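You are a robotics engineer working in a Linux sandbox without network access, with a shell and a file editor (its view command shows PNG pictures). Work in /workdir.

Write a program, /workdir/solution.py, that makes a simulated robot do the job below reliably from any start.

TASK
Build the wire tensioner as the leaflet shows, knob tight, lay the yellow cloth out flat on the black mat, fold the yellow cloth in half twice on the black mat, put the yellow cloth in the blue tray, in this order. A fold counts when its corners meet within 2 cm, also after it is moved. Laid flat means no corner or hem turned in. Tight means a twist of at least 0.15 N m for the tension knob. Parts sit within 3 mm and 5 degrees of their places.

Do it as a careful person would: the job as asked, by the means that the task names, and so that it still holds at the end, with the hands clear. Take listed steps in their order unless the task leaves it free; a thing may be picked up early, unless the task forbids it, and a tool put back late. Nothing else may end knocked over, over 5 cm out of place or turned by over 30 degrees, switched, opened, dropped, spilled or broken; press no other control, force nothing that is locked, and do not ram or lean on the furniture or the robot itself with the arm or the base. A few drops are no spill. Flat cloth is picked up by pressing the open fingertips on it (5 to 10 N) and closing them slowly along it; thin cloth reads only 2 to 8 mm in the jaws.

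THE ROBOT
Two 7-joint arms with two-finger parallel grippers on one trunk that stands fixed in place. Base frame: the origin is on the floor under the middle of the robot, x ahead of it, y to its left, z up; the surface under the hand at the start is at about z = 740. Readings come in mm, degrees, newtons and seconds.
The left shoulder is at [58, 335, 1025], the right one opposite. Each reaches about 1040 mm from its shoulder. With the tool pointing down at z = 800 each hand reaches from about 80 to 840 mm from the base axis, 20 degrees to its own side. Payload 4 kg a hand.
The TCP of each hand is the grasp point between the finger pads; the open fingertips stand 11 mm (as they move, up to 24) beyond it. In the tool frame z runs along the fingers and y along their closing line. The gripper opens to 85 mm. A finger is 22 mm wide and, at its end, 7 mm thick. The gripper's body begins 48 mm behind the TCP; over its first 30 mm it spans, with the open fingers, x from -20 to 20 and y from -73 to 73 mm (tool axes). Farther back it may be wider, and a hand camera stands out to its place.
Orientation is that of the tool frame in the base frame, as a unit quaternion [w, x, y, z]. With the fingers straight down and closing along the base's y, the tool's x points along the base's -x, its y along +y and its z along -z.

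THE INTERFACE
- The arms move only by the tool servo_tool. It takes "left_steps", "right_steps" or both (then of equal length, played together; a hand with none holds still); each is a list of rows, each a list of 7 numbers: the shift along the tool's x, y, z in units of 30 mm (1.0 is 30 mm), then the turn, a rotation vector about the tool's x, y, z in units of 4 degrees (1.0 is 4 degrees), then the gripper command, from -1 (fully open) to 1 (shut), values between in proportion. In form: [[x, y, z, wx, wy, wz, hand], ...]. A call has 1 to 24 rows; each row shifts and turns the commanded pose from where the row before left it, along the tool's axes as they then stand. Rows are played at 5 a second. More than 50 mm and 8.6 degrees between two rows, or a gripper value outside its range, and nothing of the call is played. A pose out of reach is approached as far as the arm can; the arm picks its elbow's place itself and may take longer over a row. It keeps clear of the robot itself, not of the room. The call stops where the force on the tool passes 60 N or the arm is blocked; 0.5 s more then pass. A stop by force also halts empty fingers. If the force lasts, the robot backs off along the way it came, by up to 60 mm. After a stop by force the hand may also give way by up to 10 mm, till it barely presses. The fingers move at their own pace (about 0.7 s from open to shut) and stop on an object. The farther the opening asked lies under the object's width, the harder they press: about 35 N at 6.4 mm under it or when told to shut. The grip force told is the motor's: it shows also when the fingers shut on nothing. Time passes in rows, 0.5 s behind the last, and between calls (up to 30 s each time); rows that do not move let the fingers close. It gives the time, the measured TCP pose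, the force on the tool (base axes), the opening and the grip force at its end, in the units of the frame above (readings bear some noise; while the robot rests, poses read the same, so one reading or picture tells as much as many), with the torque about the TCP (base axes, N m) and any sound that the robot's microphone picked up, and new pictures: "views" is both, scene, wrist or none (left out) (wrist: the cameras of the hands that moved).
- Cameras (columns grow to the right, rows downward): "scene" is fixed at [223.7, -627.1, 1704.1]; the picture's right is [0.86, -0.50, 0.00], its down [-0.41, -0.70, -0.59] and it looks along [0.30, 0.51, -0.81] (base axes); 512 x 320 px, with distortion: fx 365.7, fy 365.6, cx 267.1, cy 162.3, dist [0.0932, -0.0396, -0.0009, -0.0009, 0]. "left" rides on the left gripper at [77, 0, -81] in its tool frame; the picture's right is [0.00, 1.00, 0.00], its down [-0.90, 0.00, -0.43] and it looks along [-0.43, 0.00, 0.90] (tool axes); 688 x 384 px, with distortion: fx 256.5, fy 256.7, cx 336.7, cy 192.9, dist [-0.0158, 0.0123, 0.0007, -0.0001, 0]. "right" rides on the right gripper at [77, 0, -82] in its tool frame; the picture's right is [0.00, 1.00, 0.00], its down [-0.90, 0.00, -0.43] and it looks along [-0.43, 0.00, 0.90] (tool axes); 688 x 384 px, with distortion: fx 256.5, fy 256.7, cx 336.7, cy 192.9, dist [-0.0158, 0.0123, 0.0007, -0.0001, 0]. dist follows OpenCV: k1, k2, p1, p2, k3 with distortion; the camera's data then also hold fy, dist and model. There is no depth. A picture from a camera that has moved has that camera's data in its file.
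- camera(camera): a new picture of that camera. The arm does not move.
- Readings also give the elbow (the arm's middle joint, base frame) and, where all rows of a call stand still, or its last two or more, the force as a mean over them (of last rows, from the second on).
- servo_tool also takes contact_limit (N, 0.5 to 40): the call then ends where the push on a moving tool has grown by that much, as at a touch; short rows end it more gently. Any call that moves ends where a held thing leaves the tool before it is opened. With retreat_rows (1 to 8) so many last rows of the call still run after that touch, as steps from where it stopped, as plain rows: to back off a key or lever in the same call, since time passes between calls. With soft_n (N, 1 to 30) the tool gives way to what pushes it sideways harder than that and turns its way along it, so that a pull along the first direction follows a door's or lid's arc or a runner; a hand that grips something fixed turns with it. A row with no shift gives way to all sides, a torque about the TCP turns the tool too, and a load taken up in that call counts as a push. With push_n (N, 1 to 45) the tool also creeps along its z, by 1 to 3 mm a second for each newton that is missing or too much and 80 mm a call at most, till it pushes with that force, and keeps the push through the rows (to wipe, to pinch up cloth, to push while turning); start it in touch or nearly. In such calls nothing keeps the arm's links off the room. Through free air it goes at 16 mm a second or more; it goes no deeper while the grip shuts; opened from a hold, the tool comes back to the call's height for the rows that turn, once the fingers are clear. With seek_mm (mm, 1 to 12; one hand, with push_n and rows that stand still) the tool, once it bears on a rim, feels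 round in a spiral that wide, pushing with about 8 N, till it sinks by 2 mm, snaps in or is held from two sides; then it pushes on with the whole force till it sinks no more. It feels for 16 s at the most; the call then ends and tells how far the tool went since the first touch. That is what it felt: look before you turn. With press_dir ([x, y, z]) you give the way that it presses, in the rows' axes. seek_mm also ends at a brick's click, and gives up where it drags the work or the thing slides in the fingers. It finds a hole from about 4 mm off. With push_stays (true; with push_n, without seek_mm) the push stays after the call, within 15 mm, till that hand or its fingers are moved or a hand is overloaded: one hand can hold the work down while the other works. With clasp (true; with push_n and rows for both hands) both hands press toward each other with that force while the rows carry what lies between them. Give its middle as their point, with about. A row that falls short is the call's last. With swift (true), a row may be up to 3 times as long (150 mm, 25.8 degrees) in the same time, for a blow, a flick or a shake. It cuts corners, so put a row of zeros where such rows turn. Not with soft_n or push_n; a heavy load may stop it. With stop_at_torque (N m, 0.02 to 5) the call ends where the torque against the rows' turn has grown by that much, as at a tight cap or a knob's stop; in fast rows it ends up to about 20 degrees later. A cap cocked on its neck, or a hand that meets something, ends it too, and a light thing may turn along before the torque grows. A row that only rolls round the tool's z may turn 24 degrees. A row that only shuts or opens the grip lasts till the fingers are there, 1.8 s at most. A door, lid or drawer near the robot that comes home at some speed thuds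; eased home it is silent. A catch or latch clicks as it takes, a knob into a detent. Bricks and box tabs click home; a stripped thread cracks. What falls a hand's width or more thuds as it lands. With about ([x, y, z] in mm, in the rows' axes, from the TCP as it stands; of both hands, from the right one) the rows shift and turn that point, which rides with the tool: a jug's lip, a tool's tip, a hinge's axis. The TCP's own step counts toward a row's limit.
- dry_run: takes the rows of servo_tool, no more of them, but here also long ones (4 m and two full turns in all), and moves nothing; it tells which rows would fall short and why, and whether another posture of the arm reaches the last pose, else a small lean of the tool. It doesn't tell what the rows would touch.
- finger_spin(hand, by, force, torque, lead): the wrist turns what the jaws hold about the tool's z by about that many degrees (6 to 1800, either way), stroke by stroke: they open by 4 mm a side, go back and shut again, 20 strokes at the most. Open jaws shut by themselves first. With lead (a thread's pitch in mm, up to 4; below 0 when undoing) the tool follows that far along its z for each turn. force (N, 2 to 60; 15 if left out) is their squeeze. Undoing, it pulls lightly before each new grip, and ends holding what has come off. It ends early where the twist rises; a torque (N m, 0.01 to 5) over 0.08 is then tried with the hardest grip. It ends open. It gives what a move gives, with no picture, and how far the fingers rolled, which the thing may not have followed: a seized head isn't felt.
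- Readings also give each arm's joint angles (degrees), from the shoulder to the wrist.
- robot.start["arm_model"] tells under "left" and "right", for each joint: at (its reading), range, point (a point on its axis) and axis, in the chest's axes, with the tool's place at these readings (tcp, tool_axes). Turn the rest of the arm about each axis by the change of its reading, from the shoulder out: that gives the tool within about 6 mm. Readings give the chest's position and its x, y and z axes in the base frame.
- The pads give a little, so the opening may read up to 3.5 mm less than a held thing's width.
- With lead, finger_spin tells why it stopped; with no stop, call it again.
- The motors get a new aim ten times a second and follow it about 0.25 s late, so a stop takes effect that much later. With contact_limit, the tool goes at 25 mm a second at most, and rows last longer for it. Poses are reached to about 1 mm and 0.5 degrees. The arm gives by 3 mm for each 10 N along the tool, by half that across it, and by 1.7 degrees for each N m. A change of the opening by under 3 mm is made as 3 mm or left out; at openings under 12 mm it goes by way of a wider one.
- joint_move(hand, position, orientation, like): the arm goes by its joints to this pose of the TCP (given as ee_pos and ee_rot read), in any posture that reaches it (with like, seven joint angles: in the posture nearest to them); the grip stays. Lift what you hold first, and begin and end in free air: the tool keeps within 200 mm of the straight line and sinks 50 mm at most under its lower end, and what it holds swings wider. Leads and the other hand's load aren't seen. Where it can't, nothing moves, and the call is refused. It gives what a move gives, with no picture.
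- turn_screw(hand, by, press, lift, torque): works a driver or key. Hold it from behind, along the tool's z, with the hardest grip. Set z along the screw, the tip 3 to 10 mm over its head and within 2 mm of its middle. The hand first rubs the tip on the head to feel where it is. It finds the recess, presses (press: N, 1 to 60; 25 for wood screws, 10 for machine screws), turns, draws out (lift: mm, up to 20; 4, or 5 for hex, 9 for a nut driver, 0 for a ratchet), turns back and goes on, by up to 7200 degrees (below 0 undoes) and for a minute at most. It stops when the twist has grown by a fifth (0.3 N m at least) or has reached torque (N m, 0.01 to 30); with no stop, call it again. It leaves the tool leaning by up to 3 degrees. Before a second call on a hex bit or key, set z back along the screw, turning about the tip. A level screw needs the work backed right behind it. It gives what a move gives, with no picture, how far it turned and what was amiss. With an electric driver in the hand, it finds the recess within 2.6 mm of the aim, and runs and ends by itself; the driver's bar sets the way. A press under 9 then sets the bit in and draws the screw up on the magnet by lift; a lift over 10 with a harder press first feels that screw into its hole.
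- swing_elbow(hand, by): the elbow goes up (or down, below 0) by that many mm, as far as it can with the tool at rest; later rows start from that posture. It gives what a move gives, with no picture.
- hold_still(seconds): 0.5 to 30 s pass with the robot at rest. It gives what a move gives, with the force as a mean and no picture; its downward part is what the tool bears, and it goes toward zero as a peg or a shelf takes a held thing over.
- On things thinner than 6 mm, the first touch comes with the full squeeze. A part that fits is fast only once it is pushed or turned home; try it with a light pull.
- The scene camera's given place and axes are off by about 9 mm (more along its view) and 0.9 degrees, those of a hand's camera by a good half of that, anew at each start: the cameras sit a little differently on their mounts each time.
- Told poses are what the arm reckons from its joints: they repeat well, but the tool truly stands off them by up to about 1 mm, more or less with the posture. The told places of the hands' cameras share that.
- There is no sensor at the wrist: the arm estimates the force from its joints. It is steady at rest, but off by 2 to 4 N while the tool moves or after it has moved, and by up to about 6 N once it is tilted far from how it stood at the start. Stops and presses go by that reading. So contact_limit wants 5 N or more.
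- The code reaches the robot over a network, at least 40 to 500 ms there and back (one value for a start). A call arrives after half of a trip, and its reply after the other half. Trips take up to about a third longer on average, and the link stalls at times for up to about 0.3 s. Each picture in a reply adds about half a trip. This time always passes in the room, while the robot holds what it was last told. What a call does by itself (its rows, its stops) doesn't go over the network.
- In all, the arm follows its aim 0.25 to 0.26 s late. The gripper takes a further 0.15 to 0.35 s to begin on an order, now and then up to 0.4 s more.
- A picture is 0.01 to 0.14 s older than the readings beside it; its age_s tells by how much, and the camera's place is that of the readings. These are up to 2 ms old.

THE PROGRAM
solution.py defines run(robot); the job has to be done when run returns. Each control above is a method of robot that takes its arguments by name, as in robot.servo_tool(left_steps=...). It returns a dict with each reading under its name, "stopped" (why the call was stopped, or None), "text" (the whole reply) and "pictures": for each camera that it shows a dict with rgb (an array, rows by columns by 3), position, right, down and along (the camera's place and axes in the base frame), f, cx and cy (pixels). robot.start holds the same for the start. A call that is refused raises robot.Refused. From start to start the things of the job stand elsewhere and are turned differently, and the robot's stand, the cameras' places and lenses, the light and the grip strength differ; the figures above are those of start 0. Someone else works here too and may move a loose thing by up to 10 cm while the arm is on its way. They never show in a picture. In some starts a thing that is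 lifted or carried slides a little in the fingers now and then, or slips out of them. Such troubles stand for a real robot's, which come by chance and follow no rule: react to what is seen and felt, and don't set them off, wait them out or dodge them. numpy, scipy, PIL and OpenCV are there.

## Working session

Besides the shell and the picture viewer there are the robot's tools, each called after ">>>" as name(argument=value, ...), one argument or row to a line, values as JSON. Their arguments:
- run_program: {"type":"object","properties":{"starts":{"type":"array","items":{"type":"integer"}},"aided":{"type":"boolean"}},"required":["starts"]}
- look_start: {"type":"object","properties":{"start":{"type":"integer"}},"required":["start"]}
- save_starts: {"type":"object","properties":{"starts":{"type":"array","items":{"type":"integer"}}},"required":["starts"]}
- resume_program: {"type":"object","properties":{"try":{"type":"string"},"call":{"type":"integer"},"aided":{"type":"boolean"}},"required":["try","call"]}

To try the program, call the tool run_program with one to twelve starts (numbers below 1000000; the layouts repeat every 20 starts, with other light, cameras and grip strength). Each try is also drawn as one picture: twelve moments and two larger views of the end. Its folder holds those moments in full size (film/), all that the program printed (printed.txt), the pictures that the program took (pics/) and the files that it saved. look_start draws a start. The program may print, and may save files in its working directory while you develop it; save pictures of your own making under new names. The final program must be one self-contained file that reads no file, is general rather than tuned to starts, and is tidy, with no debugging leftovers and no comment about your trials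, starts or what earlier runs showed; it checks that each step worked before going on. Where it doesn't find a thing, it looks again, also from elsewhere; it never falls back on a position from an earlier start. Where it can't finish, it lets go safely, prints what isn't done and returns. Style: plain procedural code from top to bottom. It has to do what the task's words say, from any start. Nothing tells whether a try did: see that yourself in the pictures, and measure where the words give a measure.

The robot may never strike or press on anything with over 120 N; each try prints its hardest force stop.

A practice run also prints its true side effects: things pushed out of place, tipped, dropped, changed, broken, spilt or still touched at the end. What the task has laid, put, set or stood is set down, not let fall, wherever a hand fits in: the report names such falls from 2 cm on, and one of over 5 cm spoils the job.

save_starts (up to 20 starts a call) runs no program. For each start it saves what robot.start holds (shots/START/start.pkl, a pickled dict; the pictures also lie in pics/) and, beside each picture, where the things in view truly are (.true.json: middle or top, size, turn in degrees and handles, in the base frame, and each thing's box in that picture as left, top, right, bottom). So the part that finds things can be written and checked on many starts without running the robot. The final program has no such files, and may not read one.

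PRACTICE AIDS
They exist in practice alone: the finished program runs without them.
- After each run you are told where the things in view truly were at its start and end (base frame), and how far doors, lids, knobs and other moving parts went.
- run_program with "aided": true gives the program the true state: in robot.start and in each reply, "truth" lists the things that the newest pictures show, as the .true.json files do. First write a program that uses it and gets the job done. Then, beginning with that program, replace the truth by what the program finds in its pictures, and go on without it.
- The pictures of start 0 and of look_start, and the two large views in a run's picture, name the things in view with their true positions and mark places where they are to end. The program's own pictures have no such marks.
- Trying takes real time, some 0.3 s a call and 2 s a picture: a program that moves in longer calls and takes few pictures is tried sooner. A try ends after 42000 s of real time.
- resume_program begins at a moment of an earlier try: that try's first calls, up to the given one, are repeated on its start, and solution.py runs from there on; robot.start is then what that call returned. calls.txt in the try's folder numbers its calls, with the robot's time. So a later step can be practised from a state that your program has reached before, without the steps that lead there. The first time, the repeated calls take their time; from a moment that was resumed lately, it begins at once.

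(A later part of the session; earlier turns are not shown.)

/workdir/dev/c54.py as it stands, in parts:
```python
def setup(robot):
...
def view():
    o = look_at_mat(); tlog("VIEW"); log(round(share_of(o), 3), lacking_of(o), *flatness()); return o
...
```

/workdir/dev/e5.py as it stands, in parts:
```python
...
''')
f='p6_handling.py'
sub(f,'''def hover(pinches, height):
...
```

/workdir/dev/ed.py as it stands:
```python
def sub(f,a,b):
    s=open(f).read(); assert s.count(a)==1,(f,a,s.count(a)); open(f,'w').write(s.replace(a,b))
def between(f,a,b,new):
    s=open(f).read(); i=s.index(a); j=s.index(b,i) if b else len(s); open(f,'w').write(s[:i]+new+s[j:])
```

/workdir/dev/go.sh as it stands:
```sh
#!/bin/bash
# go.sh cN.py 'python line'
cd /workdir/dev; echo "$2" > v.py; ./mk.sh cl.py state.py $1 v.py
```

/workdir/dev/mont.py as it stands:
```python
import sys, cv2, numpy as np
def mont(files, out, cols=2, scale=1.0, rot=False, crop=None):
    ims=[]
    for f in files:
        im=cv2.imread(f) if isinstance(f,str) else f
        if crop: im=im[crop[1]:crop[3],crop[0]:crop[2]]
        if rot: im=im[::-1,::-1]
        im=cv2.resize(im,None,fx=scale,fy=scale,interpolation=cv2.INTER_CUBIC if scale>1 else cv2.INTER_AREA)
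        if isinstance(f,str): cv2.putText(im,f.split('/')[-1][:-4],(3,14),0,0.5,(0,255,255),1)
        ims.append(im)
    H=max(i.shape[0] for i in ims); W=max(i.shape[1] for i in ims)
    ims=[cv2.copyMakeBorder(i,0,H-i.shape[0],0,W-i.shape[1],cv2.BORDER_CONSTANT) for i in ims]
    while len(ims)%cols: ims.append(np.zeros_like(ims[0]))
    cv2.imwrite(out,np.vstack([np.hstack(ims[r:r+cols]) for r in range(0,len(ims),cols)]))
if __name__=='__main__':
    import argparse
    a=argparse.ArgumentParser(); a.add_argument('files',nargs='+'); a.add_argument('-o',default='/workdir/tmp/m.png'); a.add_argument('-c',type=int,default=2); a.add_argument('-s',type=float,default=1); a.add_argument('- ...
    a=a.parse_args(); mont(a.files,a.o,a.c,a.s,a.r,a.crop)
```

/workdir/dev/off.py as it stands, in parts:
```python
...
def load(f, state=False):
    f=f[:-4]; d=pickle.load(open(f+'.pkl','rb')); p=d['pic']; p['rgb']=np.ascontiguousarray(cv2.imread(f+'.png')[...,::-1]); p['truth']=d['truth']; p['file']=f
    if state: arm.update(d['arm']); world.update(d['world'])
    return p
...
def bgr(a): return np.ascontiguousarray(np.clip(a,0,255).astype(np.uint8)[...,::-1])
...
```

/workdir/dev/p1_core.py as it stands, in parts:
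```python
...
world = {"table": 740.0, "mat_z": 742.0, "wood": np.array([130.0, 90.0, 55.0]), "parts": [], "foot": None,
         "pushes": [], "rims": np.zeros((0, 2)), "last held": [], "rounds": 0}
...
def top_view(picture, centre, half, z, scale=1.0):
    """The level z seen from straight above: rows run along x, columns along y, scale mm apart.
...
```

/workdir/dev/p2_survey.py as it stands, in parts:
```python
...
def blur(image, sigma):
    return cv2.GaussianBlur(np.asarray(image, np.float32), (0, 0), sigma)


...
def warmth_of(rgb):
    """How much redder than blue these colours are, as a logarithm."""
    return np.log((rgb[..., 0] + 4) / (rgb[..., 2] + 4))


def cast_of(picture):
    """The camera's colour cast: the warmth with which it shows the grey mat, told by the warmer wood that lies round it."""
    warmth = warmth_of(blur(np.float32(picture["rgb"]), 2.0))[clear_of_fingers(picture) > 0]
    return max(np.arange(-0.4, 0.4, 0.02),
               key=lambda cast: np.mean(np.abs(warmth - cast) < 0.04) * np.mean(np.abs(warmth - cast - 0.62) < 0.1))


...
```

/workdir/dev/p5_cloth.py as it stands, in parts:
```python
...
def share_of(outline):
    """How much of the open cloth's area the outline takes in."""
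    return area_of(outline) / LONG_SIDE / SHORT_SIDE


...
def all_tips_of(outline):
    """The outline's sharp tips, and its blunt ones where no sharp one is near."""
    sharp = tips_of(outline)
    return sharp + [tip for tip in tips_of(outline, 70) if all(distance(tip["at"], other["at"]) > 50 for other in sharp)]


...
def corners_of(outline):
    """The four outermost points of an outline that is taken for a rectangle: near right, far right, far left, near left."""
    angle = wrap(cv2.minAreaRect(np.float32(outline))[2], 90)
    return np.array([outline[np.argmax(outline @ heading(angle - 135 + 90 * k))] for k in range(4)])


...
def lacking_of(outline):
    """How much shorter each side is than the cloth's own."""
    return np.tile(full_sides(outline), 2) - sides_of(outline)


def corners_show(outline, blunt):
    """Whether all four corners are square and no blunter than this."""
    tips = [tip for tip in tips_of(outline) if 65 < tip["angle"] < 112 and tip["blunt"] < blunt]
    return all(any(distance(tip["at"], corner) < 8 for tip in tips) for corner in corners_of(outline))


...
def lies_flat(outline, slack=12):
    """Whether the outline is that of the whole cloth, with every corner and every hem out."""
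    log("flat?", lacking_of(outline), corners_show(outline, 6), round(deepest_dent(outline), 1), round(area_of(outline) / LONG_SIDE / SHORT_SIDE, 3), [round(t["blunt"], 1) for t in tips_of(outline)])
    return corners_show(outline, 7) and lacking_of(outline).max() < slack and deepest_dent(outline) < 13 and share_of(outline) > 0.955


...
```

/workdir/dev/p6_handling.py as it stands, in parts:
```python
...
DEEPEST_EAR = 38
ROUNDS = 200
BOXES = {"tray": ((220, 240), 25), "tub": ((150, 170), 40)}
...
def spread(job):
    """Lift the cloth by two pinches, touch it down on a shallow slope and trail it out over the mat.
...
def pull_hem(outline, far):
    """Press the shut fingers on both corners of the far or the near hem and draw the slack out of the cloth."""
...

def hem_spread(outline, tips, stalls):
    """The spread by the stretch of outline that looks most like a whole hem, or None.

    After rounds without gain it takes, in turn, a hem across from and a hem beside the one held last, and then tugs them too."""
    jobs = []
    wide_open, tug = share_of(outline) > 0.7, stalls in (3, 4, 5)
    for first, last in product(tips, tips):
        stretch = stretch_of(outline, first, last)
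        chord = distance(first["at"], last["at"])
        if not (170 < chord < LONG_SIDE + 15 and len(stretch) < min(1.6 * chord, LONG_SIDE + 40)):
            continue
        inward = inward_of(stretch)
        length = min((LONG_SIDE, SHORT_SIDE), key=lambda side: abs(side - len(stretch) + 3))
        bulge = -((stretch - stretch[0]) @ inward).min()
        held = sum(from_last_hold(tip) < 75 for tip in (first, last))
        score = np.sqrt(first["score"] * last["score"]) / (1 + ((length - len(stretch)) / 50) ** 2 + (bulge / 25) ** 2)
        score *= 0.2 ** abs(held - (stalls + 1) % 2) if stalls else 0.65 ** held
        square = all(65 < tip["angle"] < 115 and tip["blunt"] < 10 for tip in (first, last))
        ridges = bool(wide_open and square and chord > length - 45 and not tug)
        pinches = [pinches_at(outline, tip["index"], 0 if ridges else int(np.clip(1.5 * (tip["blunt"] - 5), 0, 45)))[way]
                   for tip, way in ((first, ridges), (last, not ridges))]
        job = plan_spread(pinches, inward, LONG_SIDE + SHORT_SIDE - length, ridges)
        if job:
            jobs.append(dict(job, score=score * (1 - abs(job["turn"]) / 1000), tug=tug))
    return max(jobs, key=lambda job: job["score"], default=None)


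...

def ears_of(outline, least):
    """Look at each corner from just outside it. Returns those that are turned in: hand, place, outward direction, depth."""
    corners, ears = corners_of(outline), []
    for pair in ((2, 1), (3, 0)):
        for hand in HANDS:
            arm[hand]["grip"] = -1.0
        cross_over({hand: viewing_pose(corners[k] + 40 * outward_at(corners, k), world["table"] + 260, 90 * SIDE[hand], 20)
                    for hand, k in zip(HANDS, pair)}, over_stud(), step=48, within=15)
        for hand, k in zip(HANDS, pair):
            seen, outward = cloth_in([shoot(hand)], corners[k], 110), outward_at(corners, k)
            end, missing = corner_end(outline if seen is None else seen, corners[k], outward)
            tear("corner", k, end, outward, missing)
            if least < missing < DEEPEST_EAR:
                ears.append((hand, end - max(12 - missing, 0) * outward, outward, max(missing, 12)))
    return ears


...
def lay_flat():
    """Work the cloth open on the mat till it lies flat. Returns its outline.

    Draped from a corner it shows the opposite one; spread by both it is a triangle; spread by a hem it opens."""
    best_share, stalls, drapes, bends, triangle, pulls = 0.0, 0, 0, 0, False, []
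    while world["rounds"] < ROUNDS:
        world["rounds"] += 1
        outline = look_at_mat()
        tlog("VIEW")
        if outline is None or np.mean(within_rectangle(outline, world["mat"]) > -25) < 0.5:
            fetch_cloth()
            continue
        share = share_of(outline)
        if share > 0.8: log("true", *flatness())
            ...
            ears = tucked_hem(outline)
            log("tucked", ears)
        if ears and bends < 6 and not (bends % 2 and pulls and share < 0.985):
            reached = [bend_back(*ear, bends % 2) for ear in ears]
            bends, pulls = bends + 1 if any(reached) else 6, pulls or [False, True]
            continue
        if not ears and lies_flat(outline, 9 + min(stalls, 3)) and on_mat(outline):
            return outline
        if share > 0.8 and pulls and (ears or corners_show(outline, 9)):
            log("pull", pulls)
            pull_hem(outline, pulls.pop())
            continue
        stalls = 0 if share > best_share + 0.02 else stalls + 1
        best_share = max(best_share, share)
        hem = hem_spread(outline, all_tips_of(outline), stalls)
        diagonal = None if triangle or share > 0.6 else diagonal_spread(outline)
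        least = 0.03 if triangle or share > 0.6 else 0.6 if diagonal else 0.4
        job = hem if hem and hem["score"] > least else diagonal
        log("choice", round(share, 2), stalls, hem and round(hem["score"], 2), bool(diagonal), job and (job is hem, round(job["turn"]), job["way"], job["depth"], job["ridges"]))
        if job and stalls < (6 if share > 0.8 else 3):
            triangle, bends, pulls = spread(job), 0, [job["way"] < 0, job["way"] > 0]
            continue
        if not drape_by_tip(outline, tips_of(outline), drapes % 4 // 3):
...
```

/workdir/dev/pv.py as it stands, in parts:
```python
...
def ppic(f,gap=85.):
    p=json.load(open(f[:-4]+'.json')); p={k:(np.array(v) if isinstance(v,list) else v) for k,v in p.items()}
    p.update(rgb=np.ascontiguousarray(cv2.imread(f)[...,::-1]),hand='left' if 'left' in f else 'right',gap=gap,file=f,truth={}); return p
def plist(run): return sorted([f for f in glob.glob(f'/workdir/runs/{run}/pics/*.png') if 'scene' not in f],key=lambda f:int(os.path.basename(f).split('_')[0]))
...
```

```bash
cd /workdir/dev; cat > hs3.py <<'E'
exec(open('/workdir/dev/off.py').read())
def log(*a): pass
from scipy.optimize import linear_sum_assignment as A
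R=pickle.load(open('hs.pkl','rb')); n=0
for c in R:
    o=c['o']; sh=share_of(o); lk=lacking_of(o)
    if sh<0.7 or lk[::2].min()<22 or lk[1::2].max()>28: continue
    k=corners_of(o); t=c['t'][:,:2]
    D=np.linalg.norm(k[:,None]-t[None],axis=-1); i,j=A(D); d=D[i,j]
    held,trail=([1,2],[0,3]) if c['way']>0 else ([0,3],[1,2])
    print(c['run'][:3],c['run'][9:].rjust(3),'s%d'%c['s'],c['stalls'],'R' if c['ridges'] else '-',int(c['way']),'%.2f>%.2f'%(c['before'],sh),lk.round().astype(int),'gaps',c['gaps'],'held',d[held].round().astype(int),'trail',d[trail].round().astype(int),'show' if corners_show(o,9) and sh>.8 else '')
E
python3 hs3.py; grep -n "s72\]" -A14 ../runs/122_start149/log.txt | grep -v pinched | cut -c1-170 | head -30
```

```text
101  88 s118 3 R 1 0.87>0.94 [28  5 23 11] gaps [4.1, 4.3] held [2 1] trail [7 2] show
104  87 s129 0 R -1 0.75>0.79 [64  9 58  7] gaps [5.1, 4.9] held [54 53] trail [1 1] 
104  90 s186 4 R -1 0.92>0.93 [25 20 23  7] gaps [4.3, 2.9] held [1 1] trail [13  1] 
104  96 s109 2 - 1 0.60>0.82 [34  9 46  7] gaps [3.1, 4.7] held [0 2] trail [15  3] 
104  97 s211 0 R -1 0.92>0.89 [50  5 47 14] gaps [12.0, 2.8] held [ 1 21] trail [39  4] 
104  98 s77 0 - -1 0.51>0.90 [24 -2 32  2] gaps [2.7, 2.7] held [2 1] trail [1 1] show
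105 107 s123 0 R 1 0.76>0.85 [47 21 23 10] gaps [2.9, 5.2] held [ 7 16] trail [2 1] show
110 112 s238 2 R 1 0.77>0.75 [97  6 48 26] gaps [3.6, 2.8] held [38 32] trail [5 0] 
110 112 s264 3 - 1 0.82>0.91 [32 12 65 23] gaps [2.4, 2.8] held [16  1] trail [ 1 20] 
110 114 s182 0 R -1 0.73>0.79 [55 13 67  9] gaps [4.0, 2.8] held [39 38] trail [8 2] 
110 118 s151 0 - -1 0.51>0.82 [34 14 80  7] gaps [3.2, 5.3] held [1 2] trail [19  3] show
110 119 s321 2 - -1 0.54>0.87 [32 20 41 11] gaps [2.7, 2.3] held [1 1] trail [17 16] 
110 122 s232 0 - -1 0.45>0.83 [61  5 30 14] gaps [4.4, 3.6] held [2 3] trail [33 19] 
110 123 s182 0 R -1 0.77>0.85 [38 11 47 15] gaps [4.1, 4.8] held [33  1] trail [ 1 40] 
110 123 s208 0 R 1 0.82>0.90 [37  8 32  9] gaps [2.4, 4.4] held [0 0] trail [ 2 21] 
121 125 s297 0 - -1 0.49>0.85 [26 22 57 23] gaps [10.8, 5.2] held [3 0] trail [ 1 19] 
121 126 s236 0 - -1 0.53>0.93 [46  7 25  6] gaps [2.3, 2.8] held [2 1] trail [36 20] 
121 127 s218 0 - -1 0.44>0.77 [71 20 45 16] gaps [3.1, 3.1] held [1 3] trail [27  2] 
121 129 s136 0 - 1 0.65>0.90 [80 20 23 13] gaps [4.4, 9.7] held [17  3] trail [19 16] 
121 133 s299 0 R -1 0.73>0.95 [22 10 28 10] gaps [3.3, 3.7] held [5 0] trail [ 0 16] 
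122 141 s233 0 R 1 0.73>0.74 [92  4 98  7] gaps [3.2, 3.2] held [54 61] trail [17  1] 
122 141 s235 1 - -1 0.74>0.85 [52  5 43 24] gaps [4.8, 3.6] held [21  1] trail [34 33] 
122 141 s237 0 R 1 0.85>0.82 [66 21 46  7] gaps [4.1, 3.6] held [33 34] trail [17  1] 
122 141 s254 0 R -1 0.96>0.88 [36 18 33  8] gaps [4.4, 4.4] held [0 4] trail [16 17] 
122 144 s75 0 - 1 0.60>0.72 [128  14  47  24] gaps [5.6, 8.8] held [75 37] trail [17  1] 
122 145 s160 0 R -1 0.79>0.89 [27 19 34  5] gaps [4.0, 4.8] held [1 1] trail [18 15] show
122 149 s72 1 - -1 0.49>0.86 [35  9 42 12] gaps [3.7, 2.7] held [0 1] trail [27 35] show
124 146 s275 2 R -1 0.74>0.84 [30 26 51 25] gaps [2.7, 2.7] held [20  2] trail [10 38] 
124 152 s360 1 R -1 0.84>0.93 [38  8 23 13] gaps [2.5, 2.5] held [3 1] trail [35  1] 
119:[597|1086|s72] VIEW [[509, 151, 743], [286, 146, 743], [285, -182, 743], [523, -178, 743]] 0.87 767.0 [85.3, 85.3]
120:[597|1086|s72] true open 0.87 top 25 short [77, 12, 62, 11]
121:[597|1086|s72] flat? [35.   9.1 41.  12.5] True 5.6 0.863 [np.float64(4.0), np.float64(2.6), np.float64(5.0), np.float64(4.1)]
122:[597|1086|s72] pull [np.True_, np.False_]
123:[608|1100|s72] drawn [array([ 4.3, -1.1,  7. ]), array([ 1.5, -0.1,  6. ])] [array([138.,  11.]), array([138.3,  14.9])]
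124-[610|1104|s74] VIEW [[491, 147, 743], [247, 150, 743], [247, -188, 743], [501, -179, 743]] 0.95 771.0 [85.3, 85.3]
125-[610|1104|s74] true open 0.95 top 29 short [56, 2, 46, 14]
126-[610|1104|s74] flat? [26.7  9.7 34.9  2. ] True 5.7 0.905 [np.float64(4.4), np.float64(2.8), np.float64(4.2), np.float64(4.3)]
127-[610|1104|s74] flat? [26.7  9.7 34.9  2. ] True 5.7 0.905 [np.float64(4.4), np.float64(2.8), np.float64(4.2), np.float64(4.3)]
128-[610|1104|s74] pull [np.True_]
129-[621|1126|s74] drawn [array([-0.9, -1.2,  5.2]), array([-2.4,  0. ,  6. ])] [array([88.3, 43.2]), array([88.3, 43.8])]
130-[623|1131|s76] VIEW [[559, 155, 743], [296, 150, 743], [297, -187, 743], [559, -181, 743]] 0.94 759.0 [85.3, 85.3]
131-[623|1131|s76] true open 0.94 top 17 short [37, 3, 38, 4]
132-[623|1131|s76] flat? [19.4  8.5 18.3  3.3] True 12.4 0.911 [np.float64(4.5), np.float64(2.6), np.float64(5.2), np.float64(4.4)]
133-[623|1131|s76] tucked []
134-[623|1131|s76] flat? [19.4  8.5 18.3  3.3] True 12.4 0.911 [np.float64(4.5), np.float64(2.6), np.float64(5.2), np.float64(4.4)]
135-[623|1131|s76] choice 0.91 0 0.86 False (True, 0, np.float64(1.0), 300.0, True)
137-[652|1203|s78] VIEW [[579, 159, 743], [320, 153, 743], [316, -184, 743], [579, -182, 743]] 0.94 759.0 [84.7, 84.7]
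```

```bash
cd /workdir/dev; python3 - <<'E'
from ed import *
f='p6_handling.py'
sub(f,'ROUNDS = 200','ROUNDS = 100')
sub(f,'''def hem_spread(outline, tips, stalls):
    """The spread by the stretch of outline that looks most like a whole hem, or None.
''','''def hem_spread(outline, tips, stalls, again):
    """The spread by the stretch of outline that looks most like a whole hem, or None; again asks for the hem held last.
''')
sub(f,'''    wide_open, tug = share_of(outline) > 0.7, stalls in (3, 4, 5)
''','''    wide_open, tug, wanted = share_of(outline) > 0.7, stalls in (3, 4, 5), 2 if again else (stalls + 1) % 2
''')
sub(f,'score *= 0.2 ** abs(held - (stalls + 1) % 2) if stalls else 0.65 ** held','score *= 0.2 ** abs(held - wanted) if stalls or again else 0.65 ** held')
sub(f,'''def ears_of(outline, least):''','''def lacks_depth(outline):
    """Whether the outline has its full width but is short along both sides, as when the trailing hem has stayed underneath."""
    lacking = lacking_of(outline)
    return share_of(outline) > 0.7 and lacking[::2].min() > 26 > lacking[1::2].max()


def ears_of(outline, least):''')
sub(f,'''    best_share, stalls, drapes, bends, triangle, pulls = 0.0, 0, 0, 0, False, []
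''','''    best_share, stalls, drapes, bends, triangle, again, pulls = 0.0, 0, 0, 0, False, False, []
''')
sub(f,'''        if share > 0.8 and pulls and (ears or corners_show(outline, 9)):''','''        again = len(pulls) == 2 and not again and lacks_depth(outline)
        if share > 0.8 and pulls and not again and (ears or corners_show(outline, 9)):''')
sub(f,'hem = hem_spread(outline, all_tips_of(outline), stalls)','hem = hem_spread(outline, all_tips_of(outline), stalls, again)')
E
cat > c55.py <<'E'
def run(robot):
    setup(robot); o = view(); world["last held"] = list(corners_of(o)[[0, 3]])
    job = hem_spread(o, all_tips_of(o), 0, lacks_depth(o)); log("job", job["way"], job["turn"], job["ridges"], job["score"])
    spread(job); o = view()
    for far in (job["way"] > 0, job["way"] < 0):
        if corners_show(o, 9) and not lies_flat(o, 9): pull_hem(o, far); o = view()
E
cat c54.py c55.py > c55b.py; ./go.sh c55b.py 'MOUNTS=[([-3.58, -0.3, 2.91, 0.32, 0.18, 0.15],-.02),([-1.46, 5.71, 11.97, -0.68, -0.15, 0.26],-.04)]'
```

```text
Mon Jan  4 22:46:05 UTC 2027
```

>>> resume_program(
  try="128_start186",
  call=333,
  aided=true,
)

```text
start 186: the program ran to its end; ended at 683 s after 23 calls; force stops 0; side effects: none; picture: runs/130_start186/film.png
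truly, at the start (base frame, mm): tensioner foot middle [398.0, -208.0, 791.0], turned -16.0 degrees; pressure disc middle [503.0, -188.0, 744.0], turned 84.0 degrees; felt pad middle [689.0, -308.0, 745.0], turned 39.0 degrees; felt pad middle [696.0, -168.0, 745.0], turned -150.0 degrees; pressure disc middle [487.0, -310.0, 744.0], turned 32.0 degrees; buffer sleeve middle [622.0, -183.0, 751.0], turned 45.0 degrees; thrust collar middle [594.0, -267.0, 744.0], turned -107.0 degrees; tension knob middle [392.0, -325.0, 748.0], turned 127.0 degrees; yellow cloth middle [707.0, 457.0, 760.0], its own corners [[756.0, 522.0, 781.0], [644.0, 546.0, 745.0], [632.0, 393.0, 776.0], [748.0, 373.0, 745.0]], 24% lying open; black mat top [545.0, 100.0, 742.0], turned -90.0 degrees; tray top [474.0, 465.0, 744.0], turned -96.0 degrees; blue tray middle [474.0, 465.0, 752.0], turned -96.0 degrees; white tub middle [706.0, 458.0, 760.0], turned -95.0 degrees
truly, at the end (base frame, mm): tensioner foot middle [398.0, -207.0, 791.0], turned -16.0 degrees; pressure disc middle [398.0, -208.0, 794.0], turned 88.0 degrees; felt pad middle [397.0, -207.0, 785.0], turned 43.0 degrees; felt pad middle [398.0, -207.0, 775.0], turned -148.0 degrees; pressure disc middle [398.0, -207.0, 766.0], turned 32.0 degrees; buffer sleeve middle [397.0, -207.0, 809.0], turned 49.0 degrees; tension knob middle [398.0, -207.0, 837.0], turned 93.0 degrees; yellow cloth middle [516.0, 110.0, 743.0], its own corners [[675.0, 283.0, 747.0], [373.0, 282.0, 743.0], [364.0, -56.0, 743.0], [663.0, -55.0, 743.0]], 100% lying open; black mat top [545.0, 100.0, 742.0], turned -90.0 degrees; tray top [474.0, 465.0, 744.0], turned -96.0 degrees; blue tray middle [474.0, 465.0, 752.0], turned -96.0 degrees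; white tub middle [704.0, 458.0, 760.0], turned -96.0 degrees
```

```bash
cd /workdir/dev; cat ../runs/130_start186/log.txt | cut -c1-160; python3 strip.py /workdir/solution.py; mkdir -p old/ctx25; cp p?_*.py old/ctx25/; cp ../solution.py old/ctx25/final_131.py
```

```text
[639|7|s2] VIEW [[606, 293, 743], [391, 275, 743], [389, -48, 743], [606, -33, 743]] 0.87 768.0 [85.2, 85.2]
[639|7|s2] 0.835 [46.6 13.1 49.6 18.5] open 0.87 top 26 short [84, 17, 82, 14]
[639|7|s2] job -1.0 0.3283311150946133 True 0.75635779553024
[650|23|s2] pinched [('left', 2.9, array([452., 265., 768.,  87.,   0.,  -0.])), ('right', 2.4, array([449., -38., 768., -90.,   0.,  -0.]))]
[654|38|s3] HANG [[743, 289, 756], [761, 284, 980], [765, -54, 978], [751, -45, 763]] 0.12 1017.0 [2.9, 2.4]
[668|80|s5] VIEW [[693, 292, 748], [406, 281, 743], [398, -55, 743], [687, -47, 743]] 0.99 756.0 [85.2, 85.2]
[668|80|s5] 0.951 [11.6  2.8 13.8  6. ] open 0.99 top 14 short [13, 4, 11, 1]
[668|80|s5] flat? [11.6  2.8 13.8  6. ] True 8.2 0.951 [np.float64(2.4), np.float64(3.1), np.float64(2.4), np.float64(2.4)]
[679|96|s5] drawn [array([4.5, 0.6, 6.5]), array([ 3.7, -0.3,  4.4])] [array([127.8,  28.2]), array([109. ,  33.6])]
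[682|102|s7] VIEW [[675, 283, 747], [373, 282, 743], [364, -56, 743], [663, -55, 743]] 1.0 747.0 [84.7, 85.2]
[682|102|s7] 0.98 [ 2.8  4.3 -0.7  3.6] open 1.00 top 5 short [-2, 2, 1, 2]
[682|102|s7] flat? [ 2.8  4.3 -0.7  3.6] True 8.7 0.98 [np.float64(3.5), np.float64(3.6), np.float64(2.7), np.float64(3.0)]
undefined: []
unused: []
long lines: [] lines 2524
```

>>> run_program(
  starts=[192,193,194,195,196,197,198,199,200,201,202,203],
)

```text
start 192: the program ran to its end; ended at 970 s after 515 calls; force stops 0; side effects: none; picture: runs/131_start192/film.png
truly, at the start (base frame, mm): tensioner foot middle [411.0, -223.0, 791.0], turned -16.0 degrees; pressure disc middle [368.0, -351.0, 744.0], turned -94.0 degrees; felt pad middle [426.0, -445.0, 745.0], turned -41.0 degrees; felt pad middle [451.0, -339.0, 745.0], turned -40.0 degrees; pressure disc middle [633.0, -401.0, 744.0], turned -124.0 degrees; buffer sleeve middle [563.0, -366.0, 751.0], turned 67.0 degrees; thrust collar middle [556.0, -221.0, 744.0], turned -55.0 degrees; tension knob middle [513.0, -309.0, 748.0], turned 173.0 degrees; yellow cloth middle [759.0, 366.0, 760.0], its own corners [[760.0, 447.0, 781.0], [656.0, 399.0, 745.0], [736.0, 269.0, 776.0], [841.0, 322.0, 745.0]], 25% lying open; black mat top [495.0, 50.0, 742.0], turned -90.0 degrees; tray top [417.0, 417.0, 744.0], turned -96.0 degrees; blue tray middle [417.0, 417.0, 752.0], turned -96.0 degrees
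truly, at the end (base frame, mm): tensioner foot middle [410.0, -223.0, 791.0], turned -17.0 degrees; pressure disc middle [410.0, -223.0, 766.0], turned -113.0 degrees; yellow cloth middle [425.0, 418.0, 752.0], its own corners [[357.0, 340.0, 745.0], [365.0, 338.0, 747.0], [355.0, 343.0, 751.0], [363.0, 340.0, 751.0]], 26% lying open; tray top [416.0, 416.0, 744.0], turned -96.0 degrees; blue tray middle [416.0, 416.0, 752.0], turned -96.0 degrees

start 193: the program ran to its end; ended at 951 s after 449 calls; force stops 0; side effects: none; picture: runs/131_start193/film.png
truly, at the start (base frame, mm): tensioner foot middle [551.0, -276.0, 791.0], turned 122.0 degrees; pressure disc middle [424.0, -169.0, 744.0], turned 81.0 degrees; felt pad middle [355.0, -140.0, 745.0], turned -130.0 degrees; felt pad middle [510.0, -389.0, 745.0], turned 39.0 degrees; pressure disc middle [271.0, -157.0, 744.0], turned 4.0 degrees; buffer sleeve middle [372.0, -198.0, 751.0], turned 7.0 degrees; thrust collar middle [437.0, -300.0, 744.0], turned -31.0 degrees; tension knob middle [420.0, -361.0, 748.0], turned -113.0 degrees; yellow cloth middle [720.0, 406.0, 760.0], its own corners [[746.0, 483.0, 781.0], [632.0, 470.0, 745.0], [669.0, 321.0, 776.0], [785.0, 339.0, 745.0]], 24% lying open; black mat top [445.0, 100.0, 742.0], turned -90.0 degrees; tray top [371.0, 449.0, 744.0], turned -98.0 degrees; tensioner leaflet middle [780.0, -209.0, 873.0], turned -99.0 degrees; blue tray middle [371.0, 449.0, 752.0], turned -98.0 degrees
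truly, at the end (base frame, mm): tensioner foot middle [551.0, -276.0, 791.0], turned 122.0 degrees; pressure disc middle [551.0, -276.0, 794.0], turned 33.0 degrees; felt pad middle [551.0, -276.0, 775.0], turned -132.0 degrees; felt pad middle [551.0, -276.0, 785.0], turned 43.0 degrees; pressure disc middle [551.0, -276.0, 766.0], turned 9.0 degrees; tension knob middle [551.0, -276.0, 837.0], turned -144.0 degrees; yellow cloth middle [377.0, 447.0, 751.0], its own corners [[307.0, 370.0, 745.0], [315.0, 371.0, 747.0], [308.0, 373.0, 751.0], [312.0, 372.0, 753.0]], 25% lying open; black mat top [445.0, 100.0, 742.0], turned -90.0 degrees; tray top [369.0, 447.0, 744.0], turned -98.0 degrees; blue tray middle [369.0, 447.0, 752.0], turned -98.0 degrees

start 194: the program ran to its end; ended at 863 s after 467 calls; force stops 0; side effects: none; picture: runs/131_start194/film.png
truly, at the start (base frame, mm): tensioner foot middle [469.0, -342.0, 791.0], turned -137.0 degrees; pressure disc middle [577.0, -414.0, 744.0], turned 88.0 degrees; felt pad middle [513.0, -531.0, 745.0], turned 113.0 degrees; felt pad middle [735.0, -361.0, 745.0], turned 47.0 degrees; pressure disc middle [594.0, -339.0, 744.0], turned -137.0 degrees; buffer sleeve middle [679.0, -408.0, 751.0], turned -51.0 degrees; thrust collar middle [675.0, -245.0, 744.0], turned 8.0 degrees; tension knob middle [735.0, -263.0, 748.0], turned -120.0 degrees; yellow cloth middle [756.0, 369.0, 760.0], its own corners [[794.0, 441.0, 781.0], [679.0, 446.0, 745.0], [692.0, 293.0, 776.0], [810.0, 292.0, 745.0]], 25% lying open; black mat top [595.0, 0.0, 742.0], turned -90.0 degrees; tray top [526.0, 374.0, 744.0], turned -86.0 degrees; blue tray middle [526.0, 374.0, 752.0], turned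 -86.0 degrees
truly, at the end (base frame, mm): tensioner foot middle [464.0, -337.0, 791.0], turned -139.0 degrees; pressure disc middle [464.0, -337.0, 766.0], turned 84.0 degrees; felt pad middle [464.0, -337.0, 775.0], turned 116.0 degrees; pressure disc middle [464.0, -337.0, 794.0], turned -135.0 degrees; buffer sleeve middle [464.0, -337.0, 809.0], turned -51.0 degrees; tension knob middle [464.0, -337.0, 837.0], turned 176.0 degrees; yellow cloth middle [536.0, 376.0, 750.0], its own corners [[480.0, 286.0, 748.0], [487.0, 292.0, 751.0], [480.0, 284.0, 745.0], [482.0, 282.0, 746.0]], 27% lying open; tray top [525.0, 373.0, 744.0], turned -85.0 degrees; blue tray middle [525.0, 373.0, 752.0], turned -85.0 degrees

start 195: the program ran to its end; ended at 1123 s after 599 calls; force stops 0; side effects: none; picture: runs/131_start195/film.png
truly, at the start (base frame, mm): tensioner foot middle [311.0, -273.0, 793.0], turned -67.0 degrees; pressure disc middle [297.0, -438.0, 744.0], turned 42.0 degrees; felt pad middle [401.0, -449.0, 745.0], turned 71.0 degrees; felt pad middle [575.0, -293.0, 745.0], turned -100.0 degrees; pressure disc middle [495.0, -333.0, 744.0], turned -114.0 degrees; buffer sleeve middle [505.0, -233.0, 751.0], turned -129.0 degrees; thrust collar middle [410.0, -293.0, 744.0], turned -27.0 degrees; tension knob middle [604.0, -419.0, 748.0], turned 144.0 degrees; yellow cloth middle [691.0, 329.0, 760.0], its own corners [[744.0, 391.0, 781.0], [634.0, 421.0, 745.0], [612.0, 269.0, 776.0], [727.0, 243.0, 745.0]], 24% lying open; black mat top [445.0, 0.0, 742.0], turned -90.0 degrees; tray top [378.0, 378.0, 744.0], turned -87.0 degrees; tensioner leaflet middle [777.0, -443.0, 873.0], turned -97.0 degrees; blue tray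 middle [378.0, 378.0, 752.0], turned -87.0 degrees
truly, at the end (base frame, mm): tensioner foot middle [311.0, -273.0, 793.0], turned -63.0 degrees; pressure disc middle [311.0, -273.0, 795.0], turned 48.0 degrees; felt pad middle [311.0, -272.0, 776.0], turned -93.0 degrees; pressure disc middle [311.0, -272.0, 767.0], turned -109.0 degrees; tension knob middle [311.0, -273.0, 838.0], turned 121.0 degrees; yellow cloth middle [383.0, 387.0, 752.0], its own corners [[333.0, 291.0, 746.0], [347.0, 294.0, 751.0], [335.0, 301.0, 745.0], [338.0, 299.0, 746.0]], 27% lying open; black mat top [445.0, 0.0, 742.0], turned -90.0 degrees; tray top [378.0, 378.0, 744.0], turned -87.0 degrees; blue tray middle [378.0, 378.0, 752.0], turned -87.0 degrees; white tub middle [690.0, 331.0, 760.0], turned -99.0 degrees

start 196: the program ran to its end; ended at 1071 s after 474 calls; force stops 0; side effects: none; picture: runs/131_start196/film.png
truly, at the start (base frame, mm): tensioner foot middle [290.0, -242.0, 793.0], turned -170.0 degrees; pressure disc middle [613.0, -270.0, 744.0], turned 158.0 degrees; felt pad middle [445.0, -384.0, 745.0], turned -32.0 degrees; felt pad middle [276.0, -416.0, 745.0], turned 69.0 degrees; pressure disc middle [490.0, -249.0, 744.0], turned 120.0 degrees; buffer sleeve middle [577.0, -331.0, 751.0], turned 101.0 degrees; thrust collar middle [549.0, -277.0, 744.0], turned -5.0 degrees; tension knob middle [386.0, -297.0, 748.0], turned 92.0 degrees; yellow cloth middle [632.0, 363.0, 760.0], its own corners [[704.0, 399.0, 781.0], [615.0, 470.0, 745.0], [536.0, 339.0, 776.0], [630.0, 269.0, 745.0]], 25% lying open; black mat top [445.0, 0.0, 742.0], turned -90.0 degrees; tray top [358.0, 389.0, 744.0], turned -95.0 degrees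; blue tray middle [358.0, 389.0, 752.0], turned -95.0 degrees
truly, at the end (base frame, mm): tensioner foot middle [290.0, -241.0, 793.0], turned -170.0 degrees; pressure disc middle [290.0, -241.0, 795.0], turned 157.0 degrees; felt pad middle [290.0, -240.0, 776.0], turned 69.0 degrees; pressure disc middle [290.0, -240.0, 767.0], turned 113.0 degrees; buffer sleeve middle [290.0, -241.0, 810.0], turned 90.0 degrees; tension knob middle [290.0, -242.0, 838.0], turned 54.0 degrees; yellow cloth middle [360.0, 396.0, 749.0], its own corners [[283.0, 325.0, 745.0], [285.0, 322.0, 746.0], [290.0, 316.0, 746.0], [297.0, 316.0, 748.0]], 27% lying open; black mat top [445.0, 0.0, 742.0], turned -90.0 degrees; tray top [358.0, 389.0, 744.0], turned -95.0 degrees; blue tray middle [358.0, 389.0, 752.0], turned -95.0 degrees; white tub middle [631.0, 365.0, 760.0], turned -122.0 degrees

start 197: the program ran to its end; ended at 724 s after 423 calls; force stops 0; side effects: none; picture: runs/131_start197/film.png
truly, at the start (base frame, mm): tensioner foot middle [304.0, -254.0, 793.0], turned -117.0 degrees; pressure disc middle [509.0, -240.0, 744.0], turned 166.0 degrees; felt pad middle [461.0, -403.0, 745.0], turned 151.0 degrees; felt pad middle [374.0, -502.0, 745.0], turned 114.0 degrees; pressure disc middle [359.0, -368.0, 744.0], turned 151.0 degrees; buffer sleeve middle [528.0, -341.0, 751.0], turned -96.0 degrees; thrust collar middle [570.0, -413.0, 744.0], turned -173.0 degrees; tension knob middle [478.0, -315.0, 748.0], turned -139.0 degrees; yellow cloth middle [632.0, 329.0, 760.0], its own corners [[674.0, 398.0, 781.0], [561.0, 411.0, 745.0], [564.0, 257.0, 776.0], [681.0, 249.0, 745.0]], 24% lying open; black mat top [445.0, 0.0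, 742.0], turned -90.0 degrees; tray top [356.0, 356.0, 744.0], turned -87.0 degrees; tensioner leaflet middle [795.0, -451.0, 873.0], turned -83.0 degrees; blue tray middle [356.0, 356.0, 752.0], turned -87.0 degrees
truly, at the end (base frame, mm): tensioner foot middle [282.0, -241.0, 793.0], turned -140.0 degrees; pressure disc middle [282.0, -240.0, 767.0], turned 145.0 degrees; pressure disc middle [283.0, -242.0, 795.0], turned 130.0 degrees; tension knob middle [282.0, -242.0, 838.0], turned 148.0 degrees; yellow cloth middle [632.0, 329.0, 760.0], its own corners [[674.0, 398.0, 781.0], [561.0, 411.0, 745.0], [564.0, 257.0, 776.0], [681.0, 249.0, 745.0]], 24% lying open; black mat top [445.0, 0.0, 742.0], turned -90.0 degrees; tray top [356.0, 356.0, 744.0], turned -87.0 degrees; blue tray middle [356.0, 356.0, 752.0], turned -87.0 degrees; white tub middle [631.0, 330.0, 760.0], turned -90.0 degrees
Not done: build the tensioner, lay the cloth out flat, fold the cloth twice, put the cloth in the tray (the knob could not be gripped on the stud).

start 198: the program ran to its end; ended at 1754 s after 742 calls; force stops 0; side effects: none; picture: runs/131_start198/film.png
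truly, at the start (base frame, mm): tensioner foot middle [370.0, -182.0, 791.0], turned 68.0 degrees; pressure disc middle [404.0, -379.0, 744.0], turned 67.0 degrees; felt pad middle [647.0, -147.0, 745.0], turned -157.0 degrees; felt pad middle [656.0, -221.0, 745.0], turned 103.0 degrees; pressure disc middle [505.0, -141.0, 744.0], turned -20.0 degrees; buffer sleeve middle [511.0, -238.0, 751.0], turned -123.0 degrees; thrust collar middle [559.0, -203.0, 744.0], turned 25.0 degrees; tension knob middle [510.0, -309.0, 748.0], turned -134.0 degrees; yellow cloth middle [691.0, 430.0, 760.0], its own corners [[734.0, 499.0, 781.0], [621.0, 513.0, 745.0], [622.0, 360.0, 776.0], [739.0, 350.0, 745.0]], 25% lying open; black mat top [495.0, 100.0, 742.0], turned -90.0 degrees; tray top [417.0, 484.0, 744.0], turned -91.0 degrees; blue tray middle [417.0, 484.0, 752.0], turned -91.0 degrees; white tub middle [690.0, 431.0, 760.0], turned -91.0 degrees; tensioner leaflet middle [845.0, -183.0, 873.0], turned -85.0 degrees
truly, at the end (base frame, mm): tensioner foot middle [371.0, -182.0, 791.0], turned 70.0 degrees; pressure disc middle [371.0, -182.0, 794.0], turned 66.0 degrees; tension knob middle [371.0, -182.0, 837.0], turned -172.0 degrees; yellow cloth middle [422.0, 486.0, 752.0], its own corners [[361.0, 401.0, 748.0], [369.0, 402.0, 748.0], [357.0, 405.0, 748.0], [363.0, 405.0, 752.0]], 26% lying open; black mat top [495.0, 100.0, 742.0], turned -90.0 degrees; blue tray middle [417.0, 483.0, 752.0], turned -91.0 degrees; white tub middle [690.0, 431.0, 760.0], turned -91.0 degrees

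start 199: the program ran to its end; ended at 872 s after 462 calls; force stops 0; side effects: none; picture: runs/131_start199/film.png
truly, at the start (base frame, mm): tensioner foot middle [384.0, -288.0, 791.0], turned -42.0 degrees; pressure disc middle [331.0, -391.0, 744.0], turned 88.0 degrees; felt pad middle [546.0, -353.0, 745.0], turned -71.0 degrees; felt pad middle [337.0, -467.0, 745.0], turned -81.0 degrees; pressure disc middle [633.0, -472.0, 744.0], turned 1.0 degrees; buffer sleeve middle [452.0, -411.0, 751.0], turned -80.0 degrees; thrust collar middle [487.0, -337.0, 744.0], turned -123.0 degrees; tension knob middle [501.0, -258.0, 748.0], turned 170.0 degrees; yellow cloth middle [621.0, 359.0, 760.0], its own corners [[642.0, 438.0, 781.0], [530.0, 418.0, 745.0], [576.0, 271.0, 776.0], [690.0, 296.0, 745.0]], 24% lying open; black mat top [445.0, 0.0, 742.0], turned -90.0 degrees; tray top [368.0, 369.0, 744.0], turned -86.0 degrees; white tub middle [620.0, 360.0, 760.0], turned -73.0 degrees; blue tray middle [368.0, 369.0, 752.0], turned -86.0 degrees; tensioner leaflet middle [799.0, -282.0, 873.0], turned -83.0 degrees
truly, at the end (base frame, mm): tensioner foot middle [384.0, -288.0, 791.0], turned -42.0 degrees; pressure disc middle [384.0, -288.0, 766.0], turned 89.0 degrees; pressure disc middle [384.0, -288.0, 794.0], turned 1.0 degrees; tension knob middle [384.0, -288.0, 837.0], turned 132.0 degrees; yellow cloth middle [378.0, 372.0, 751.0], its own corners [[328.0, 284.0, 745.0], [326.0, 285.0, 746.0], [323.0, 283.0, 748.0], [331.0, 283.0, 749.0]], 25% lying open; black mat top [445.0, 0.0, 742.0], turned -90.0 degrees; tray top [367.0, 368.0, 744.0], turned -86.0 degrees; blue tray middle [367.0, 368.0, 752.0], turned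 -86.0 degrees; white tub middle [619.0, 360.0, 760.0], turned -74.0 degrees

start 200: the program ran to its end; ended at 870 s after 463 calls; force stops 0; side effects: none; picture: runs/131_start200/film.png
truly, at the start (base frame, mm): tensioner foot middle [398.0, -181.0, 791.0], turned -71.0 degrees; pressure disc middle [688.0, -153.0, 744.0], turned 79.0 degrees; felt pad middle [470.0, -303.0, 745.0], turned 131.0 degrees; felt pad middle [611.0, -285.0, 745.0], turned 156.0 degrees; pressure disc middle [634.0, -407.0, 744.0], turned 159.0 degrees; buffer sleeve middle [743.0, -267.0, 751.0], turned 164.0 degrees; thrust collar middle [453.0, -411.0, 744.0], turned 44.0 degrees; tension knob middle [607.0, -191.0, 748.0], turned -126.0 degrees; yellow cloth middle [811.0, 379.0, 760.0], its own corners [[813.0, 460.0, 781.0], [708.0, 413.0, 745.0], [788.0, 282.0, 776.0], [894.0, 334.0, 745.0]], 25% lying open; black mat top [545.0, 100.0, 742.0], turned -90.0 degrees; tray top [470.0, 471.0, 744.0], turned -89.0 degrees; blue tray middle [470.0, 471.0, 752.0], turned -89.0 degrees
truly, at the end (base frame, mm): tensioner foot middle [398.0, -181.0, 791.0], turned -71.0 degrees; pressure disc middle [399.0, -180.0, 794.0], turned 157.0 degrees; tension knob middle [398.0, -181.0, 837.0], turned -178.0 degrees; yellow cloth middle [475.0, 479.0, 751.0], its own corners [[421.0, 389.0, 745.0], [426.0, 389.0, 746.0], [422.0, 389.0, 747.0], [428.0, 390.0, 750.0]], 25% lying open; black mat top [545.0, 100.0, 742.0], turned -90.0 degrees; tray top [469.0, 470.0, 744.0], turned -89.0 degrees; blue tray middle [469.0, 470.0, 752.0], turned -89.0 degrees

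start 201: the program ran to its end; ended at 864 s after 459 calls; force stops 0; side effects: none; picture: runs/131_start201/film.png
truly, at the start (base frame, mm): tensioner foot middle [402.0, -233.0, 791.0], turned -157.0 degrees; pressure disc middle [393.0, -350.0, 744.0], turned 137.0 degrees; felt pad middle [288.0, -354.0, 745.0], turned 46.0 degrees; felt pad middle [550.0, -393.0, 745.0], turned 79.0 degrees; pressure disc middle [550.0, -464.0, 744.0], turned 156.0 degrees; buffer sleeve middle [527.0, -237.0, 751.0], turned 157.0 degrees; thrust collar middle [288.0, -413.0, 744.0], turned -134.0 degrees; tension knob middle [431.0, -470.0, 748.0], turned 67.0 degrees; yellow cloth middle [593.0, 425.0, 760.0], its own corners [[636.0, 494.0, 781.0], [523.0, 508.0, 745.0], [524.0, 354.0, 776.0], [641.0, 344.0, 745.0]], 24% lying open; black mat top [445.0, 50.0, 742.0], turned -90.0 degrees; tray top [377.0, 417.0, 744.0], turned -89.0 degrees; blue tray middle [377.0, 417.0, 752.0], turned -89.0 degrees; white tub middle [592.0, 426.0, 760.0], turned -90.0 degrees
truly, at the end (base frame, mm): tensioner foot middle [404.0, -232.0, 791.0], turned -157.0 degrees; pressure disc middle [403.0, -232.0, 766.0], turned 143.0 degrees; pressure disc middle [403.0, -232.0, 794.0], turned 158.0 degrees; buffer sleeve middle [403.0, -232.0, 809.0], turned 160.0 degrees; tension knob middle [404.0, -232.0, 837.0], turned 9.0 degrees; yellow cloth middle [382.0, 424.0, 751.0], its own corners [[320.0, 340.0, 745.0], [323.0, 340.0, 746.0], [327.0, 341.0, 748.0], [329.0, 341.0, 750.0]], 26% lying open; black mat top [445.0, 50.0, 742.0], turned -90.0 degrees; tray top [377.0, 417.0, 744.0], turned -89.0 degrees; blue tray middle [377.0, 417.0, 752.0], turned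 -89.0 degrees; white tub middle [590.0, 426.0, 760.0], turned -91.0 degrees

start 202: the program ran to its end; ended at 1309 s after 649 calls; force stops 0; side effects: none; picture: runs/131_start202/film.png
truly, at the start (base frame, mm): tensioner foot middle [730.0, -352.0, 791.0], turned -84.0 degrees; pressure disc middle [565.0, -306.0, 744.0], turned -170.0 degrees; felt pad middle [549.0, -450.0, 745.0], turned -151.0 degrees; felt pad middle [720.0, -216.0, 745.0], turned -149.0 degrees; pressure disc middle [447.0, -293.0, 744.0], turned -89.0 degrees; buffer sleeve middle [615.0, -361.0, 751.0], turned -172.0 degrees; thrust collar middle [632.0, -200.0, 744.0], turned -26.0 degrees; tension knob middle [371.0, -294.0, 748.0], turned -21.0 degrees; yellow cloth middle [722.0, 377.0, 760.0], its own corners [[750.0, 453.0, 781.0], [636.0, 443.0, 745.0], [669.0, 293.0, 776.0], [785.0, 308.0, 745.0]], 25% lying open; black mat top [545.0, 50.0, 742.0], turned -90.0 degrees; tray top [473.0, 447.0, 744.0], turned -84.0 degrees; blue tray middle [473.0, 447.0, 752.0], turned -84.0 degrees
truly, at the end (base frame, mm): tensioner foot middle [731.0, -352.0, 791.0], turned -84.0 degrees; pressure disc middle [731.0, -351.0, 766.0], turned -174.0 degrees; felt pad middle [731.0, -352.0, 775.0], turned -159.0 degrees; felt pad middle [731.0, -351.0, 785.0], turned -155.0 degrees; pressure disc middle [731.0, -351.0, 794.0], turned -97.0 degrees; buffer sleeve middle [731.0, -351.0, 809.0], turned -177.0 degrees; thrust collar middle [731.0, -351.0, 824.0], turned -37.0 degrees; tension knob middle [731.0, -352.0, 837.0], turned -66.0 degrees; yellow cloth middle [477.0, 452.0, 752.0], its own corners [[430.0, 360.0, 745.0], [436.0, 359.0, 747.0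], [422.0, 360.0, 745.0], [430.0, 364.0, 750.0]], 27% lying open; black mat top [545.0, 50.0, 742.0], turned -90.0 degrees; tray top [473.0, 447.0, 744.0], turned -84.0 degrees; blue tray middle [473.0, 447.0, 752.0], turned -84.0 degrees

start 203: the program ran to its end; ended at 24 s after 13 calls; force stops 0; side effects: none; picture: runs/131_start203/film.png
truly, at the start (base frame, mm): tensioner foot middle [490.0, -413.0, 791.0], turned -176.0 degrees; pressure disc middle [415.0, -210.0, 744.0], turned -37.0 degrees; felt pad middle [583.0, -259.0, 745.0], turned -68.0 degrees; felt pad middle [514.0, -241.0, 745.0], turned 12.0 degrees; pressure disc middle [647.0, -254.0, 744.0], turned 130.0 degrees; buffer sleeve middle [655.0, -356.0, 751.0], turned -46.0 degrees; thrust collar middle [652.0, -477.0, 744.0], turned 154.0 degrees; tension knob middle [749.0, -205.0, 748.0], turned -91.0 degrees; yellow cloth middle [859.0, 369.0, 760.0], its own corners [[889.0, 444.0, 781.0], [775.0, 437.0, 745.0], [804.0, 286.0, 776.0], [921.0, 298.0, 745.0]], 24% lying open; black mat top [595.0, 50.0, 742.0], turned -90.0 degrees; tray top [522.0, 398.0, 744.0], turned -91.0 degrees; blue tray middle [522.0, 398.0, 752.0], turned -91.0 degrees
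truly, at the end (base frame, mm): tensioner foot middle [490.0, -413.0, 791.0], turned -176.0 degrees; pressure disc middle [415.0, -210.0, 744.0], turned -37.0 degrees; felt pad middle [583.0, -259.0, 745.0], turned -68.0 degrees; felt pad middle [514.0, -241.0, 745.0], turned 12.0 degrees; pressure disc middle [647.0, -254.0, 744.0], turned 130.0 degrees; buffer sleeve middle [655.0, -356.0, 751.0], turned -46.0 degrees; thrust collar middle [652.0, -477.0, 744.0], turned 154.0 degrees; tension knob middle [749.0, -205.0, 748.0], turned -91.0 degrees; yellow cloth middle [859.0, 369.0, 760.0], its own corners [[889.0, 444.0, 781.0], [775.0, 437.0, 745.0], [804.0, 286.0, 776.0], [921.0, 298.0, 745.0]], 24% lying open; black mat top [595.0, 50.0, 742.0], turned -90.0 degrees; tray top [522.0, 398.0, 744.0], turned -91.0 degrees; blue tray middle [522.0, 398.0, 752.0], turned -91.0 degrees
Not done: build the tensioner, lay the cloth out flat, fold the cloth twice, put the cloth in the tray (the black mat was not found).
```

```bash
cd /workdir/dev; ls ../runs/131_start203/pics; cat > /tmp/a.py <<'E'
exec(open('/workdir/dev/pv.py').read().split("if __name__")[0])
P=[ppic(f) for f in plist('131_start203')[2:]]
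ims=[]
for p in P:
    print(p['file'],cast_of(p))
    rgb, valid, origin = top_view(p, (550, 0), 500, world["mat_z"], 2.0)
    rgb = blur(rgb, 1.0) + 4
    wooden = warmth_of(rgb) > cast_of(p) + 0.3
    greenish = np.log(rgb[..., 1] ** 2 / (rgb[..., 0] * rgb[..., 2])) > 0.3
    dark = ~wooden & ~greenish & (rgb.max(-1) < 1.6 * rgb.min(-1)) & (rgb.mean(-1) < 155)
    print(rgb[270,275],rgb[270,100])
    ims+= [bgr(rgb)[:500,:500], bgr(np.dstack([wooden,greenish,dark])*255*valid[...,None])[:500,:500]]
mont([cv2.resize(i,(400,400)) for i in ims],'/workdir/tmp/m.png',4)
E
python3 /tmp/a.py
```

```text
000_left.json
000_left.png
000_right.json
000_right.png
000_scene.json
000_scene.png
005_left.json
005_left.png
008_left.json
008_left.png
010_left.json
010_left.png
013_left.json
013_left.png
/workdir/runs/131_start203/pics/005_left.png -0.07999999999999974
[118.36 130.45 129.52] [229.83 190.56 137.43]
/workdir/runs/131_start203/pics/008_left.png -0.07999999999999974
[143.08 157.41 155.75] [4. 4. 4.]
/workdir/runs/131_start203/pics/010_left.png -0.07999999999999974
[57.67 62.77 61.36] [239.57 198.23 141.57]
/workdir/runs/131_start203/pics/013_left.png -0.07999999999999974
[131.97 145.65 144.26] [4. 4. 4.]
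```

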